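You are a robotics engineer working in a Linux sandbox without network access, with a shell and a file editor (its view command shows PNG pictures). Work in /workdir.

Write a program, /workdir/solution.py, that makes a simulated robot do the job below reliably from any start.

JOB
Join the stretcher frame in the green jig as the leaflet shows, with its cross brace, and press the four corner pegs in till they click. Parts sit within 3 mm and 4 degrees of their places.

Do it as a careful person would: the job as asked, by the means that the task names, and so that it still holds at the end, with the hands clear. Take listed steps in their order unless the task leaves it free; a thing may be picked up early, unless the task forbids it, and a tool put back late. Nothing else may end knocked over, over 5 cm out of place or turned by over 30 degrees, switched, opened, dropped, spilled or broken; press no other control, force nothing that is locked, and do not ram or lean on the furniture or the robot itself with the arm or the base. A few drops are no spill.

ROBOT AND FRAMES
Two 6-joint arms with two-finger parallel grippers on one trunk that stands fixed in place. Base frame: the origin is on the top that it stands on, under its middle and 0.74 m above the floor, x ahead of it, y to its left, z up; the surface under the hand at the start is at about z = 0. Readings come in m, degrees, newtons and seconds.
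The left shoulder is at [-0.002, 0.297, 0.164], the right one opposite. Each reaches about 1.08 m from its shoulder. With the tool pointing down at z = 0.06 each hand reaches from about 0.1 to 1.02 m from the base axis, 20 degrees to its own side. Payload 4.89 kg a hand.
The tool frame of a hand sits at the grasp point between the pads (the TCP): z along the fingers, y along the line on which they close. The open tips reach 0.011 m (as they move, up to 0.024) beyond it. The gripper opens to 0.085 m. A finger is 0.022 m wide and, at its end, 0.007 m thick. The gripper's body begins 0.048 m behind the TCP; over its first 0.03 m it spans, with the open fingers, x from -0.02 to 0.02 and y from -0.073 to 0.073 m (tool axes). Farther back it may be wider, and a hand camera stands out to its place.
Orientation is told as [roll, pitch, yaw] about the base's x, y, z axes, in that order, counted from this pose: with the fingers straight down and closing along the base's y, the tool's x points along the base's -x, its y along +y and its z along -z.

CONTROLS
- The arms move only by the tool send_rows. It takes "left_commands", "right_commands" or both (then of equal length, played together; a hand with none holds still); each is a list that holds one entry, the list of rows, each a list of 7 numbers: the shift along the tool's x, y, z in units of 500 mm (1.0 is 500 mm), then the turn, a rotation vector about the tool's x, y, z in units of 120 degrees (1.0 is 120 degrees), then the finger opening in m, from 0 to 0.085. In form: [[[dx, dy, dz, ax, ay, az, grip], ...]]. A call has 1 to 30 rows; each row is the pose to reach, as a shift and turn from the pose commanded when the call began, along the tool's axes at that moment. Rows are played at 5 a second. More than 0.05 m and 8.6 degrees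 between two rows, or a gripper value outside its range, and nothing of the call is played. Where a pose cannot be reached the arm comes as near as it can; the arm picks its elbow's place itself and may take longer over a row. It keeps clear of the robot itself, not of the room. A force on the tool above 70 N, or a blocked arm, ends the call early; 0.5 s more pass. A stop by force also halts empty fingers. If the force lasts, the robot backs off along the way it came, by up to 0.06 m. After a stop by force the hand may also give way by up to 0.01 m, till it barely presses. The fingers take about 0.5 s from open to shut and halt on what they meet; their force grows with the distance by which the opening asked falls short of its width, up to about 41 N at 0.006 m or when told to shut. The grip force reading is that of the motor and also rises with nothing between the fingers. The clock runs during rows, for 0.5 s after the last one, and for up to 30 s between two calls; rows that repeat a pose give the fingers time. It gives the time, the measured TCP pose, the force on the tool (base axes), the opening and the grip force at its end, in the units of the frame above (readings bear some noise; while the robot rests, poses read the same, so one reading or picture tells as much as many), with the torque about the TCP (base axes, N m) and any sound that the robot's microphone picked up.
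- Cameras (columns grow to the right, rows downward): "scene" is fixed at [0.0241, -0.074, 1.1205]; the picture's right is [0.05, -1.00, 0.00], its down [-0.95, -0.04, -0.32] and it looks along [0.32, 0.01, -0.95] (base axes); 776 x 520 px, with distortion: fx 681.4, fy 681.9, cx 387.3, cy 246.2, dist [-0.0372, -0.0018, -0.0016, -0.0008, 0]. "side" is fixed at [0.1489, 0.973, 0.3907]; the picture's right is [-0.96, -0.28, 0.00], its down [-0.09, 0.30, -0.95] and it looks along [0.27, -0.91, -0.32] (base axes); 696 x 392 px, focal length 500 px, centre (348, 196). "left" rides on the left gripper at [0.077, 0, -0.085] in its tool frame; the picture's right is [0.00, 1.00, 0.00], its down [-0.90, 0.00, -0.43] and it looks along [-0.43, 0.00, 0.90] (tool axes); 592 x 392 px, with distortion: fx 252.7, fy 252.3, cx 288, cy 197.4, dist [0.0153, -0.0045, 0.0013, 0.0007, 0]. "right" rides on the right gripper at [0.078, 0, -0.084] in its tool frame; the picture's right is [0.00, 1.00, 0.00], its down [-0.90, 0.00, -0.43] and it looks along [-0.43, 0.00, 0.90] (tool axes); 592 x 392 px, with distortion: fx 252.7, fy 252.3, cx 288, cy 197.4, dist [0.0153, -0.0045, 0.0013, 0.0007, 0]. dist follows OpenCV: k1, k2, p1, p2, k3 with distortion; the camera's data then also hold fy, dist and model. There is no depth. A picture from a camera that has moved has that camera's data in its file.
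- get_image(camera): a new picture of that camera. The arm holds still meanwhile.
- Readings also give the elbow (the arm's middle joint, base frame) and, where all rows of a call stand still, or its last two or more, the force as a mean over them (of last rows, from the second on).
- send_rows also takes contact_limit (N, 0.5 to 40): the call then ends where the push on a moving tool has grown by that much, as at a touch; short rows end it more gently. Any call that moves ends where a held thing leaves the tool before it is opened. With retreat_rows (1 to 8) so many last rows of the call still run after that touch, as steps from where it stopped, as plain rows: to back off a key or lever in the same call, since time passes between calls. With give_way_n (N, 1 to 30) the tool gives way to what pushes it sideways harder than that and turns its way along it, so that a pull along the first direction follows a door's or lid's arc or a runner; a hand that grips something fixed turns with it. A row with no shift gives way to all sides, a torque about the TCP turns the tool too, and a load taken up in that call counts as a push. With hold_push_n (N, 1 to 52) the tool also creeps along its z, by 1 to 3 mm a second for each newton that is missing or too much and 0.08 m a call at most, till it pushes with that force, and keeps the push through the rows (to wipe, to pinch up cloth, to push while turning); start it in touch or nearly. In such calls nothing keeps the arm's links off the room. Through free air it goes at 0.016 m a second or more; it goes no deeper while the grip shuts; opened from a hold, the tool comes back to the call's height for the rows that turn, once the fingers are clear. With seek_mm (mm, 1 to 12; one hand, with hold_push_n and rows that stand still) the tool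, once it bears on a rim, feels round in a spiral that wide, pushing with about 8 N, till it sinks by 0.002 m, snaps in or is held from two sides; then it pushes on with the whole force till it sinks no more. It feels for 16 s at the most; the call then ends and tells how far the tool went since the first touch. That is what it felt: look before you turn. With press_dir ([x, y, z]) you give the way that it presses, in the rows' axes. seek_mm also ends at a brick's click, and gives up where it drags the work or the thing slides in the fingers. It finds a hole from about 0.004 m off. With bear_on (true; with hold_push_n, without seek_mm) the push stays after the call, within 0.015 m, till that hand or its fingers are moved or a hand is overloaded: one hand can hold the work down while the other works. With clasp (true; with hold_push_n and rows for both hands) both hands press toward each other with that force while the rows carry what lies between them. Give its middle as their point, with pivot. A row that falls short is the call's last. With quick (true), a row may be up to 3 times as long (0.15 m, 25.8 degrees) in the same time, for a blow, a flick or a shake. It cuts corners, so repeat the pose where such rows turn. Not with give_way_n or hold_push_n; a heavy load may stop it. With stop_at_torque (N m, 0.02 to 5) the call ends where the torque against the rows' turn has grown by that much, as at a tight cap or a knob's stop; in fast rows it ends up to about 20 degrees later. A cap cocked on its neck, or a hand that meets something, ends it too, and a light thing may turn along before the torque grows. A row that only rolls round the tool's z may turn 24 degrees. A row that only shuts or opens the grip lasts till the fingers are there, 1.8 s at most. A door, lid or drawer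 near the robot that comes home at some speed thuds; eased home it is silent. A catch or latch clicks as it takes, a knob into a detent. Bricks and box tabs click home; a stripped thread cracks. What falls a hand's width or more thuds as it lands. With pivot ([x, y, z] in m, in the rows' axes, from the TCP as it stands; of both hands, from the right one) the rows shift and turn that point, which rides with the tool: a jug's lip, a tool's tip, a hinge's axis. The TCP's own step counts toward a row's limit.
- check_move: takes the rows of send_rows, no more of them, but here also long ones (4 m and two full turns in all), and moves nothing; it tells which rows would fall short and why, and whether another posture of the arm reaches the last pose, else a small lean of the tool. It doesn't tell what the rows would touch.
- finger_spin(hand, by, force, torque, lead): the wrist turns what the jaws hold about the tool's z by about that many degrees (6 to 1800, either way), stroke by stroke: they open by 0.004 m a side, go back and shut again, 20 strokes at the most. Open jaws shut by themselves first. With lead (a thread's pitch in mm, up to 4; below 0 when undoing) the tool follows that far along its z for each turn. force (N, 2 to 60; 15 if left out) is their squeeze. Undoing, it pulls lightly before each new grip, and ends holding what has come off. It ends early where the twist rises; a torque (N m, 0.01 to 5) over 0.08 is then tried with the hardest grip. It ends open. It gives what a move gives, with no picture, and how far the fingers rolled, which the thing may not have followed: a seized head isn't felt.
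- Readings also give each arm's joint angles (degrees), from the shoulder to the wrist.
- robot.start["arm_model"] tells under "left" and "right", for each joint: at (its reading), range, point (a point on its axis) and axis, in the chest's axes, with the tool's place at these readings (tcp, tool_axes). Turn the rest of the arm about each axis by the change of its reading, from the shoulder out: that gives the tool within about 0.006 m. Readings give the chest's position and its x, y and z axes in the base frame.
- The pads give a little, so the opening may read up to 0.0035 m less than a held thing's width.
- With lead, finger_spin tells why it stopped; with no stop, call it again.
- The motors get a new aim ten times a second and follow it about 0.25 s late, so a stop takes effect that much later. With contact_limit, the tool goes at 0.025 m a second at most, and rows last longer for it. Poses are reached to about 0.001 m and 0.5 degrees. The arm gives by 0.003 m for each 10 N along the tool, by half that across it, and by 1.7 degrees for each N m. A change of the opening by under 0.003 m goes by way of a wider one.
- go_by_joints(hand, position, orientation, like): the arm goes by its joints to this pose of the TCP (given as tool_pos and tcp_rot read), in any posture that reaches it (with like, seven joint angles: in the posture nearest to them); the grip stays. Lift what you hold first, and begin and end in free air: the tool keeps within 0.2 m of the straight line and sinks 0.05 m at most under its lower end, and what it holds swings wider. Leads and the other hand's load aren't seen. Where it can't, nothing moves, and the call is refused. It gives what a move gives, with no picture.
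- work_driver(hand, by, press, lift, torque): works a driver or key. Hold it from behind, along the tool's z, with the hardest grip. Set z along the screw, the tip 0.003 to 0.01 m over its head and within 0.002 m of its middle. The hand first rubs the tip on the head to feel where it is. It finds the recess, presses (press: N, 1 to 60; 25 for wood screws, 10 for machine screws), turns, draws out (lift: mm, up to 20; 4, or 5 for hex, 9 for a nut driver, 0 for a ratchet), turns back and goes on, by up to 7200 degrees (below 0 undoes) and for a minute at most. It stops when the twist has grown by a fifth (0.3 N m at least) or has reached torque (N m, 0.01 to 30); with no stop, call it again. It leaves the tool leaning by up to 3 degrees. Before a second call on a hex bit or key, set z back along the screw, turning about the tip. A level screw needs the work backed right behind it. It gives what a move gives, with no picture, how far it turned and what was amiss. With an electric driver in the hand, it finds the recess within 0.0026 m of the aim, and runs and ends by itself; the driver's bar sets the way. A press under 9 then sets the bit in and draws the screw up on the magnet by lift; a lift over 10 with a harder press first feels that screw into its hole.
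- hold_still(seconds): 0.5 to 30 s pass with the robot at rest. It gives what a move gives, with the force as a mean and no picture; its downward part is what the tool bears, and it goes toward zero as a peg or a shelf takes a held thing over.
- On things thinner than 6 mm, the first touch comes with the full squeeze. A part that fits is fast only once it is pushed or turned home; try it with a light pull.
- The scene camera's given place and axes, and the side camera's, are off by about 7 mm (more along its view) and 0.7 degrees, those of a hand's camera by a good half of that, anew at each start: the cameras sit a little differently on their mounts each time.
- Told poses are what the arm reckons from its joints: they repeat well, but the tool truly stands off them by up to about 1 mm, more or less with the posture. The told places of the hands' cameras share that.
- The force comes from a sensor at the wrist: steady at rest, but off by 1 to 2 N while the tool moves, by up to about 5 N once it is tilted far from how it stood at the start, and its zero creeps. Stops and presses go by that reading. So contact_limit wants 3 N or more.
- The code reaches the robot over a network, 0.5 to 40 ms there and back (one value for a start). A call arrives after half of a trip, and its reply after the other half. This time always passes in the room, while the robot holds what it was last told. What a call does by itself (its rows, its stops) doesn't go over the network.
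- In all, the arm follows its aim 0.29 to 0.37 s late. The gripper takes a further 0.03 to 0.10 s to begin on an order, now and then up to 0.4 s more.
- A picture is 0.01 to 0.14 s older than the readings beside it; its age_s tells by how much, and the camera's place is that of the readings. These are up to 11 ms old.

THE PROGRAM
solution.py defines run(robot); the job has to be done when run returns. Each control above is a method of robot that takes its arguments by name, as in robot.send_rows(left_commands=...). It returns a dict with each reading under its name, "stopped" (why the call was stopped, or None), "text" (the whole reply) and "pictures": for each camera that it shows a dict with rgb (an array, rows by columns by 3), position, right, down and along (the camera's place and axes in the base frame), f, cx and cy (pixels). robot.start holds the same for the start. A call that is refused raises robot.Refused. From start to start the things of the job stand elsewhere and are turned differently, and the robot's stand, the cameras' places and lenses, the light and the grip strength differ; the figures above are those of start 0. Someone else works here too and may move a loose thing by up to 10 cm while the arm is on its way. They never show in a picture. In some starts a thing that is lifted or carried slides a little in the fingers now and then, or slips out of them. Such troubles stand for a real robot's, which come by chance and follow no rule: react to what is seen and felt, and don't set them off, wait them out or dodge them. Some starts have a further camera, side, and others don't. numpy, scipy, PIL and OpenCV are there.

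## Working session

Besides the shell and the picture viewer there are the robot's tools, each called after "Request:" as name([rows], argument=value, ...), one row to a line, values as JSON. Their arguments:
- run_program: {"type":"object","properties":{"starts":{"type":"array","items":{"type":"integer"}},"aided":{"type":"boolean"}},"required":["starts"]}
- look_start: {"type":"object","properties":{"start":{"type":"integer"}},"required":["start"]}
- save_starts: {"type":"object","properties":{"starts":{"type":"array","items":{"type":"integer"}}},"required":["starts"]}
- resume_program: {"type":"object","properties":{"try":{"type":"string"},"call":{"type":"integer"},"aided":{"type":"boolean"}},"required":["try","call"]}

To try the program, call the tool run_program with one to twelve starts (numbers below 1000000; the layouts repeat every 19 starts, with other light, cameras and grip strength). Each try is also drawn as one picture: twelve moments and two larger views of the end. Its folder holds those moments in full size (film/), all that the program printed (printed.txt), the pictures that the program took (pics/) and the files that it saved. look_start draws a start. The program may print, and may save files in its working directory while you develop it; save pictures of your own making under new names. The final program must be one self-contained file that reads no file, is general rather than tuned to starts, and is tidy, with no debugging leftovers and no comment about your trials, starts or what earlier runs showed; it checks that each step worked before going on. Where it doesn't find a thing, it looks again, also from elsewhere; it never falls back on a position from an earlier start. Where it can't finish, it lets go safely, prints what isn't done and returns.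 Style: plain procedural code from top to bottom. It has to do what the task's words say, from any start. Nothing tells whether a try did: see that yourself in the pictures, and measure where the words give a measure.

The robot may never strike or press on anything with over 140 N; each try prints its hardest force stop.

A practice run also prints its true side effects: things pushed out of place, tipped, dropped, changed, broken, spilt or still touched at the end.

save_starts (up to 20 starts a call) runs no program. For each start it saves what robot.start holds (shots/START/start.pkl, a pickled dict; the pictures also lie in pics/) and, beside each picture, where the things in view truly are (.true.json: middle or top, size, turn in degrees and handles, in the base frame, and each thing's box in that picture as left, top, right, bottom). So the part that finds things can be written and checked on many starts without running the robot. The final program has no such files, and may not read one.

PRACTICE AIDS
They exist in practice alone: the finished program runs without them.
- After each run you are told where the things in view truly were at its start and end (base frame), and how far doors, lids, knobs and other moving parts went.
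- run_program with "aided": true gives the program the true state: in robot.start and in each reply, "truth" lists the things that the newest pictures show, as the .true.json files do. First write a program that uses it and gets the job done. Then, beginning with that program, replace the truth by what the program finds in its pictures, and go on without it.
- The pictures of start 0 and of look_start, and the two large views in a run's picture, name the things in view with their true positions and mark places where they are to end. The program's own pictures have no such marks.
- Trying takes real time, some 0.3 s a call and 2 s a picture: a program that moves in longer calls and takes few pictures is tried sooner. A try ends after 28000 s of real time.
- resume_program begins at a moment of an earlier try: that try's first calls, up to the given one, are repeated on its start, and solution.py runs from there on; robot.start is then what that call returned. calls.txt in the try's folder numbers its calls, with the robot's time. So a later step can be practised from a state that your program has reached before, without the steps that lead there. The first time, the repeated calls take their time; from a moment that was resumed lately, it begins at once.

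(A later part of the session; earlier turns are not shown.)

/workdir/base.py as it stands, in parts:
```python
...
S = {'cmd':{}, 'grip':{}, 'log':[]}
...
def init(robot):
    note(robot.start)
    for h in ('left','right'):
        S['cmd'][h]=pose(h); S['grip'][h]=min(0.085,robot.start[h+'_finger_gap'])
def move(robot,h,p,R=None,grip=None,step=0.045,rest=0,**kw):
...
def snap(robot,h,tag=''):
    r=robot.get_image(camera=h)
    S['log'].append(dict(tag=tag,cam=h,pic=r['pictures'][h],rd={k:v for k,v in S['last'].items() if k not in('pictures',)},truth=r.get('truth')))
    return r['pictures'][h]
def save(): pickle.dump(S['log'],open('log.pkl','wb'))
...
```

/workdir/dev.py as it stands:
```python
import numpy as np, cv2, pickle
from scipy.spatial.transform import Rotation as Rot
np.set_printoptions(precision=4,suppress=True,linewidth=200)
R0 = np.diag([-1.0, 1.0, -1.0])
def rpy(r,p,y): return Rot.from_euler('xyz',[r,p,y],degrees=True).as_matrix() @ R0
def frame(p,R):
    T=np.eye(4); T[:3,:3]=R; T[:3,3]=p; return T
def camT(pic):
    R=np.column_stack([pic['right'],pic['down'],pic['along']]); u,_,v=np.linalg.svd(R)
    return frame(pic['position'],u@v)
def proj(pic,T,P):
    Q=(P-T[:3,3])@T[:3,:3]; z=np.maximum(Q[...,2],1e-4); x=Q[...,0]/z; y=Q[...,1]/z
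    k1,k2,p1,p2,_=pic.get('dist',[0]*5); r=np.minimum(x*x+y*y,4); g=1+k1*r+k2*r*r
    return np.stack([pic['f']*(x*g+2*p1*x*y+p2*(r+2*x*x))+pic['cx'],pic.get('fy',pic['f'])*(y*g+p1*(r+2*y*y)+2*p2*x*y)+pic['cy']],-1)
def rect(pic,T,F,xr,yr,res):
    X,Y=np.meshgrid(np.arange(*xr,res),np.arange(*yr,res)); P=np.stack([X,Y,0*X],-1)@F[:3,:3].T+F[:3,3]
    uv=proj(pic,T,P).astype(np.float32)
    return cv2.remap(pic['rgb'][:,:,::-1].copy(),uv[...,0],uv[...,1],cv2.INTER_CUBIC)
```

View /workdir/tmp/a.png

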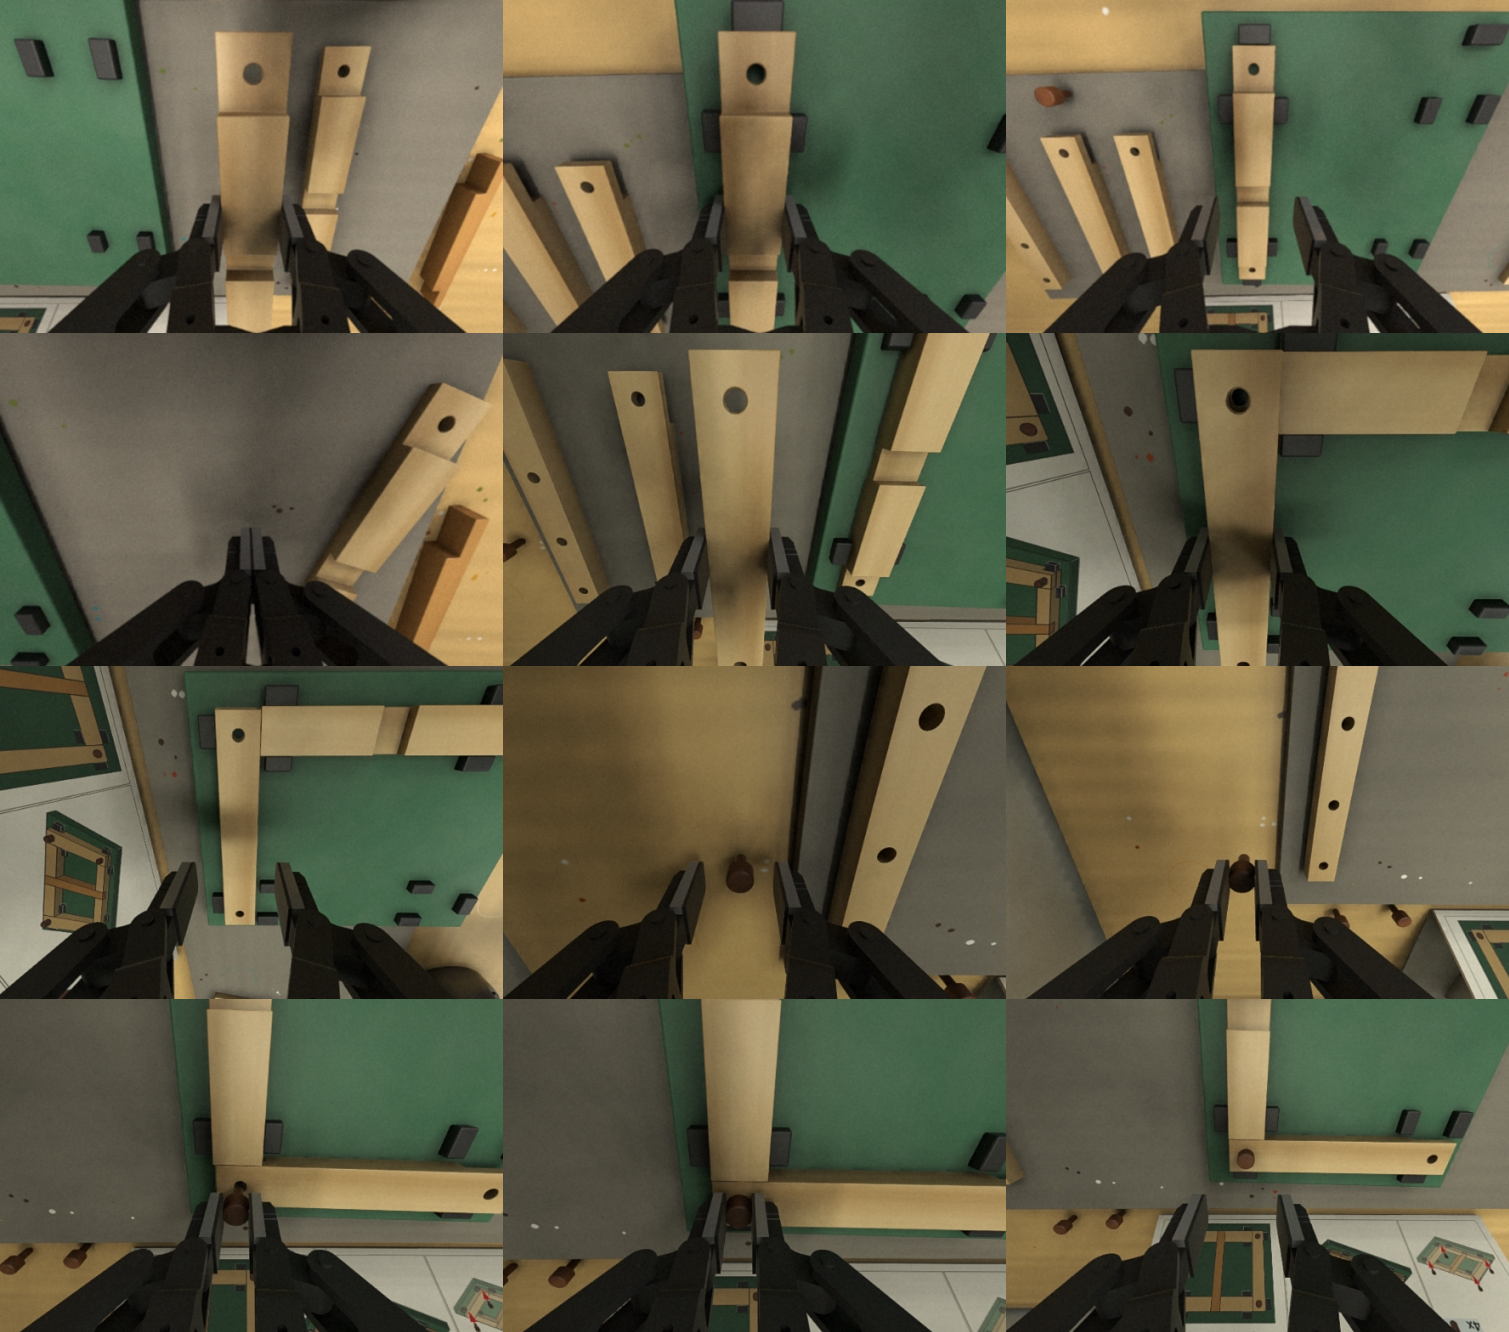

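```bash
cd /workdir; cat > arm0.py <<'EOF'
from dev import *
st=pickle.load(open('shots/18/start.pkl','rb'))
def fk(h,q):
    m=st['arm_model'][h]; T=np.eye(4); pts=[];axs=[]
    for a,p,ax,v in zip(m['at'],m['point'],m['axis'],q):
        p=np.array(p)+st['chest position']; ax=np.array(ax)
        pts.append(T[:3,:3]@p+T[:3,3]); axs.append(T[:3,:3]@ax)
        R=Rot.from_rotvec(ax*np.radians(v-a)).as_matrix(); T=T@frame(p-R@p,R)
    return pts,axs,T[:3,:3]@(np.array(m['tcp'])+st['chest position'])+T[:3,3]
for f,ix in(('tmp/log18.pkl',(33,34,35)),('tmp/log18b.pkl',(21,22,4))):
    L=pickle.load(open(f,'rb'))
    for i in ix:
        rd=L[i]['rd']; h=L[i]['cam']; q=rd[h+'_joint angles']; pts,axs,t=fk(h,q)
        print(h,q,'tcp',rd[h+'_tool_pos'],(t-rd[h+'_tool_pos'])*1000); print('   elbow',pts[3],'w1',pts[4],'w2',pts[5],'n',axs[1])
EOF
python3 arm0.py; python3 -c "
from dev import *
ims=[]
for s in (18,0,9,12):
    d=pickle.load(open(f'shots/{s}/start.pkl','rb')); p=d['pictures']['scene']
    im=rect(p,camT(p),frame([0,0,0],np.array([[0,-1,0],[-1,0,0],[0,0,-1.]])),(-0.8,0.8),(-0.9,0.2),0.002)
    for y in np.arange(-0.8,0.81,0.1):
        u=int((0.8-y)/0.002); cv2.line(im,(u,0),(u,550),(255,0,0),1); cv2.putText(im,'%.1f'%y,(u,12),0,0.4,(0,0,255),1)
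    for x in np.arange(-0.2,0.9,0.1):
        v=int((0.9-x)/0.002); cv2.line(im,(0,v),(800,v),(255,0,0),1); cv2.putText(im,'%.1f'%x,(0,v),0,0.4,(0,0,255),1)
    ims.append(im[:550,:800])
cv2.imwrite('tmp/a.png',np.vstack([np.hstack(ims[:2]),np.hstack(ims[2:])]))
"
```

```text
right [-6.1, 13.8, 0.0, 119.9, 103.9, 93.2, -5.1] tcp [0.4224, -0.3371, 0.0464] [-0.0739 -0.6375  0.2466]
   elbow [ 0.1615 -0.4239  0.5769] w1 [ 0.4434 -0.454   0.3061] w2 [ 0.4569 -0.3277  0.3061] n [0.1063 0.9943 0.    ]
right [-10.4, 12.2, 0.0, 122.2, 104.2, 87.6, 3.9] tcp [0.4158, -0.3389, 0.0461] [-0.5662  0.0596 -0.1378]
   elbow [ 0.1496 -0.4294  0.5795] w1 [ 0.4251 -0.48    0.3054] w2 [ 0.4481 -0.3551  0.3054] n [0.1806 0.9835 0.    ]
right [-15.3, 1.2, 0.0, 132.6, 114.3, 85.2, 26.7] tcp [0.3951, -0.3516, 0.0568] [ 0.391  -0.4428  0.1815]
   elbow [ 0.0704 -0.4156  0.589 ] w1 [ 0.3434 -0.4904  0.3178] w2 [ 0.3769 -0.3679  0.3178] n [0.2639 0.9645 0.    ]
right [41.4, -14.9, 0.0, 137.3, 122.7, 90.2, 41.9] tcp [0.2145, -0.1061, 0.1237] [-0.2032 -0.5726 -0.395 ]
   elbow [-0.0267 -0.4871  0.5748] w1 [ 0.2217 -0.2682  0.3649] w2 [ 0.1377 -0.1729  0.3649] n [-0.6612  0.7501  0.    ]
right [41.1, -16.2, 0.0, 138.1, 121.9, 90.1, 41.7] tcp [0.209, -0.1129, 0.123] [ 0.074  -0.0091  0.0878]
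   elbow [-0.034  -0.4928  0.5722] w1 [ 0.2168 -0.274   0.3652] w2 [ 0.1334 -0.1783  0.3652] n [-0.6573  0.7536  0.    ]
left [-24.0, -39.1, 0.0, 157.9, 118.7, 89.8, -24.3] tcp [0.275, 0.368, 0.0631] [-0.2698 -0.0725 -0.2684]
   elbow [-0.1821  0.3044  0.4939] w1 [0.1318 0.4443 0.3051] w2 [0.1835 0.3282 0.3051] n [-0.4068  0.9136  0.    ]
```

View /workdir/tmp/a.png

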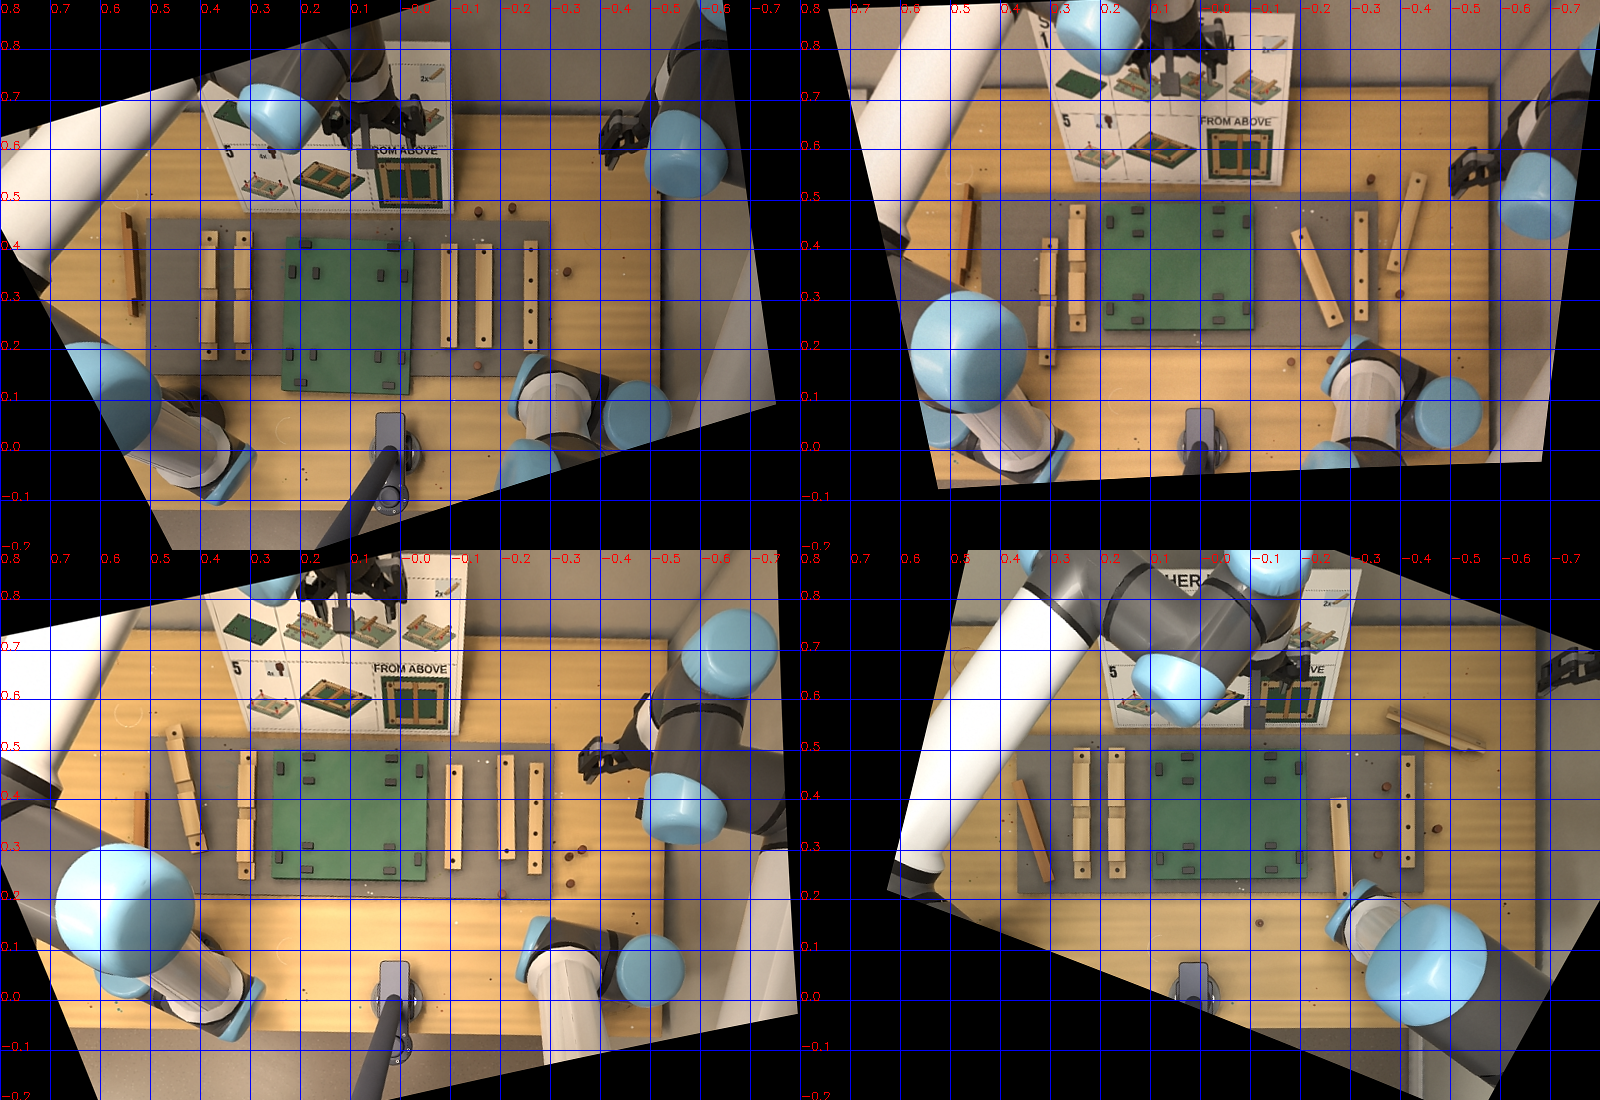

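```bash
cd /workdir; cat base.py > solution.py; cat >> solution.py <<'EOF'
def run(robot):
    init(robot)
    def chk(h,pts):
        p0,Rc=S['cmd'][h]
        rows=[[float(x) for x in list(Rc.T@(np.array(p)-p0)/0.5)+list(np.degrees(Rot.from_matrix(Rc.T@R).as_rotvec())/120)+[0.04]] for p,R in pts]
        try:
            r=robot.check_move(**{h+'_commands':[rows]})
            print(h,np.array(pts[-1][0]),'->',r['text'][:420].replace('\n',' | '), [k for k in r if k not in('text',)] if not S.get('k') else ''); S['k']=1
        except robot.Refused as e: print('refused',e)
    for yaw in (0,90,170,-90):
        print('yaw',yaw)
        for p in ((0.274,0.368,0.04),(0.25,0.49,0.04)):
            chk('left',[([p[0]+0.1,p[1],0.2],rpy(0,0,yaw/2)),(p,rpy(0,0,yaw))])
    for p in ((0.136,-0.012,0.04),(0.141,-0.145,0.04),(0.093,-0.194,0.04),(0.122,-0.275,0.04),(0.232,-0.35,0.04)):
        chk('left',[([0.3,p[1],0.15],rpy(0,0,-90)),([0.3,p[1],0.15],rpy(0,0,-180)),(p,rpy(0,0,180))])
    for p in ((0.232,-0.35,0.04),(0.186,-0.342,0.04),(0.194,-0.319,0.04)):
        chk('right',[([0.35,p[1],0.15],rpy(0,0,80)),([0.35,p[1],0.15],rpy(0,0,140)),(p,rpy(0,0,140))])
    move(robot,'left',[0.35,0.2,0.25]); move(robot,'left',[0.35,0.0,0.25],rpy(0,0,-90)); move(robot,'left',[0.35,0.0,0.3],rpy(0,0,-180))
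    move(robot,'left',[0.33,0.0,0.25],rpy(0,45,-180),rest=3); snap(robot,'left'); robot.get_image(camera='side')
    move(robot,'left',[0.33,-0.1,0.25],rpy(0,-45,-180),rest=3); snap(robot,'left'); robot.get_image(camera='side')
    save()
EOF
python3 -c "
from dev import *
print(rpy(0,45,-180)[:,2],rpy(0,-45,-180)[:,2])"
```

```text
[ 0.7071  0.     -0.7071] [-0.7071 -0.     -0.7071]
```

Request:
run_program(starts=[18])

```text
start 18: the program ran to its end; ended at 15 s after 25 calls; force stops 0; side effects: none; picture: runs/005_start18/film.png
truly, at the start (base frame, m): stretcher jig middle [0.268, 0.094, 0.028], turned -2.0 degrees; long stretcher bar middle [0.309, 0.3, 0.023], turned 0.0 degrees; short stretcher bar middle [0.309, -0.104, 0.023], turned 0.0 degrees; long stretcher bar middle [0.309, 0.368, 0.023], turned 0.0 degrees; short stretcher bar middle [0.309, -0.172, 0.023], turned 0.0 degrees; cross brace middle [0.372, 0.526, 0.011], turned 4.0 degrees; corner peg middle [0.36, -0.337, 0.014], turned -19.0 degrees; corner peg middle [0.486, -0.228, 0.014], turned 79.0 degrees; corner peg middle [0.171, -0.16, 0.028], turned 34.0 degrees; corner peg middle [0.478, -0.161, 0.014], turned -30.0 degrees; stretcher leaflet middle [0.577, 0.098, 0.133], turned -90.0 degrees; stretcher work board middle [0.309, 0.098, 0.016], turned -90.0 degrees
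truly, at the end (base frame, m): stretcher jig middle [0.268, 0.094, 0.028], turned -2.0 degrees; long stretcher bar middle [0.309, 0.3, 0.023], turned 0.0 degrees; short stretcher bar middle [0.309, -0.104, 0.023], turned 0.0 degrees; long stretcher bar middle [0.309, 0.368, 0.023], turned 0.0 degrees; short stretcher bar middle [0.309, -0.172, 0.023], turned 0.0 degrees; cross brace middle [0.372, 0.526, 0.011], turned 4.0 degrees; corner peg middle [0.36, -0.337, 0.014], turned -19.0 degrees; corner peg middle [0.486, -0.228, 0.014], turned 79.0 degrees; corner peg middle [0.171, -0.16, 0.028], turned 34.0 degrees; corner peg middle [0.478, -0.161, 0.014], turned -30.0 degrees; stretcher work board middle [0.309, 0.098, 0.016], turned -90.0 degrees; stretcher leaflet middle [0.577, 0.098, 0.133], turned -90.0 degrees
.0 degrees; no clear posture reaches the last pose from here; it does with the tool turned by [15.0, -3.0, 0.0] degrees about the base axes) 
yaw -90
left [0.274 0.368 0.04 ] -> left hand would fall short: row 2 (row 2: the arm would meet the robot's body; short by 0.014 m and 3.0 degrees; no clear posture reaches the last pose from here; it does with the tool turned by [0.0, 15.0, 0.0] degrees about the base axes) 
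left [0.25 0.49 0.04] -> left hand would fall short: row 2 (row 2: the arm would meet the robot's body; short by 0.026 m and 6.0 degrees; no clear posture reaches the last pose from here; it does with the tool turned by [0.0, 15.0, 0.0] degrees about the base axes) 
left [ 0.136 -0.012  0.04 ] -> left hand would fall short: row 3 (row 3: joint 6 at its end (1 is at the shoulder); short by 0.036 m and 63.0 degrees; another posture of the arm reaches the last pose) 
left [ 0.141 -0.145  0.04 ] -> left hand would fall short: row 3 (row 3: the arm would meet the other arm; short by 0.077 m and 144.0 degrees; another posture of the arm reaches the last pose) 
left [ 0.093 -0.194  0.04 ] -> left hand would fall short: row 3 (row 3: the arm would meet the other arm; short by 0.154 m and 237.0 degrees; no clear posture reaches the last pose from here) 
left [ 0.122 -0.275  0.04 ] -> left hand would fall short: row 3 (row 3: the arm would meet the other arm; short by 0.163 m and 280.0 degrees; no clear posture reaches the last pose from here) 
left [ 0.232 -0.35   0.04 ] -> left hand would fall short: row 1, 2, 3 (row 1: the arm would meet the other arm; short by 0.017 m and 4.0 degrees; another posture of the arm reaches the last pose) 
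right [ 0.232 -0.35   0.04 ] -> right hand would fall short: row 3 (row 3: the arm would meet the robot's body; short by 0.037 m and 0.0 degrees; no clear posture reaches the last pose from here; it does with the tool turned by [-11.0, 10.0, 0.0] degrees about the base axes) 
right [ 0.186 -0.342  0.04 ] -> right hand would fall short: row 3 (row 3: the arm would meet the robot's body; short by 0.068 m and 0.0 degrees; no clear posture reaches the last pose from here; it does with the tool turned by [-23.0, 19.0, 0.0] degrees about the base axes) 
right [ 0.194 -0.319  0.04 ] -> right hand would fall short: row 3 (row 3: the arm would meet the robot's body; short by 0.051 m and 0.0 degrees; no clear posture reaches the last pose from here; it does with the tool turned by [-11.0, 10.0, 0.0] degrees about the base axes)
```

```bash
cd /workdir; d=$(ls -d runs/* | tail -1); cat $d/printed.txt; cd $d/pics; python3 -c "
import cv2,glob,numpy as np
fs=[f for f in sorted(glob.glob('*.png')) if not f.startswith('000')]
ims=[cv2.imread(f) for f in fs]
cv2.imwrite('/workdir/tmp/a.png',np.vstack([np.hstack(ims[0:2]),np.hstack(ims[2:4])]))
"
```

```text
yaw 0
left [0.274 0.368 0.04 ] -> left hand would fall short: row 2 (row 2: the arm would meet the robot's body; short by 0.013 m and 0.0 degrees; no clear posture reaches the last pose from here; it does with the tool turned by [-11.0, 11.0, 0.0] degrees about the base axes) ['stopped', 'left hand would fall short', 'pictures']
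left [0.25 0.49 0.04] -> left hand would fall short: row 2 (row 2: the arm would meet the robot's body; short by 0.027 m and 0.0 degrees; no clear posture reaches the last pose from here; it does with the tool turned by [-15.0, 0.0, 0.0] degrees about the base axes) 
yaw 90
left [0.274 0.368 0.04 ] -> left hand would fall short: row 2 (row 2: the arm would meet the robot's body; short by 0.014 m and 3.0 degrees; no clear posture reaches the last pose from here; it does with the tool turned by [-11.0, 11.0, 0.0] degrees about the base axes) 
left [0.25 0.49 0.04] -> left hand would fall short: row 2 (row 2: the arm would meet the robot's body; short by 0.037 m and 9.0 degrees; no clear posture reaches the last pose from here; it does with the tool turned by [-11.0, 11.0, 0.0] degrees about the base axes) 
yaw 170
left [0.274 0.368 0.04 ] -> left hand would fall short: row 2 (row 2: the arm would meet the robot's body; short by 0.013 m and 6.0 degrees; no clear posture reaches the last pose from here; it does with the tool turned by [9.0, -12.0, 0.0] degrees about the base axes) 
left [0.25 0.49 0.04] -> left hand would fall short: row 2 (row 2: the arm would meet the robot's body; short by 0.025 m and 12.0 degrees; no clear posture reaches the last pose from here; it does with the tool turned by [15.0, -3.0, 0.0] degrees about the base axes) 
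yaw -90
left [0.274 0.368 0.04 ] -> left hand would fall short: row 2 (row 2: the arm would meet the robot's body; short by 0.014 m and 3.0 degrees; no clear posture reaches the last pose from here; it does with the tool turned by [0.0, 15.0, 0.0] degrees about the base axes) 
left [0.25 0.49 0.04] -> left hand would fall short: row 2 (row 2: the arm would meet the robot's body; short by 0.026 m and 6.0 degrees; no clear posture reaches the last pose from here; it does with the tool turned by [0.0, 15.0, 0.0] degrees about the base axes) 
left [ 0.136 -0.012  0.04 ] -> left hand would fall short: row 3 (row 3: joint 6 at its end (1 is at the shoulder); short by 0.036 m and 63.0 degrees; another posture of the arm reaches the last pose) 
left [ 0.141 -0.145  0.04 ] -> left hand would fall short: row 3 (row 3: the arm would meet the other arm; short by 0.077 m and 144.0 degrees; another posture of the arm reaches the last pose) 
left [ 0.093 -0.194  0.04 ] -> left hand would fall short: row 3 (row 3: the arm would meet the other arm; short by 0.154 m and 237.0 degrees; no clear posture reaches the last pose from here) 
left [ 0.122 -0.275  0.04 ] -> left hand would fall short: row 3 (row 3: the arm would meet the other arm; short by 0.163 m and 280.0 degrees; no clear posture reaches the last pose from here) 
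left [ 0.232 -0.35   0.04 ] -> left hand would fall short: row 1, 2, 3 (row 1: the arm would meet the other arm; short by 0.017 m and 4.0 degrees; another posture of the arm reaches the last pose) 
right [ 0.232 -0.35   0.04 ] -> right hand would fall short: row 3 (row 3: the arm would meet the robot's body; short by 0.037 m and 0.0 degrees; no clear posture reaches the last pose from here; it does with the tool turned by [-11.0, 10.0, 0.0] degrees about the base axes) 
right [ 0.186 -0.342  0.04 ] -> right hand would fall short: row 3 (row 3: the arm would meet the robot's body; short by 0.068 m and 0.0 degrees; no clear posture reaches the last pose from here; it does with the tool turned by [-23.0, 19.0, 0.0] degrees about the base axes) 
right [ 0.194 -0.319  0.04 ] -> right hand would fall short: row 3 (row 3: the arm would meet the robot's body; short by 0.051 m and 0.0 degrees; no clear posture reaches the last pose from here; it does with the tool turned by [-11.0, 10.0, 0.0] degrees about the base axes) 
```

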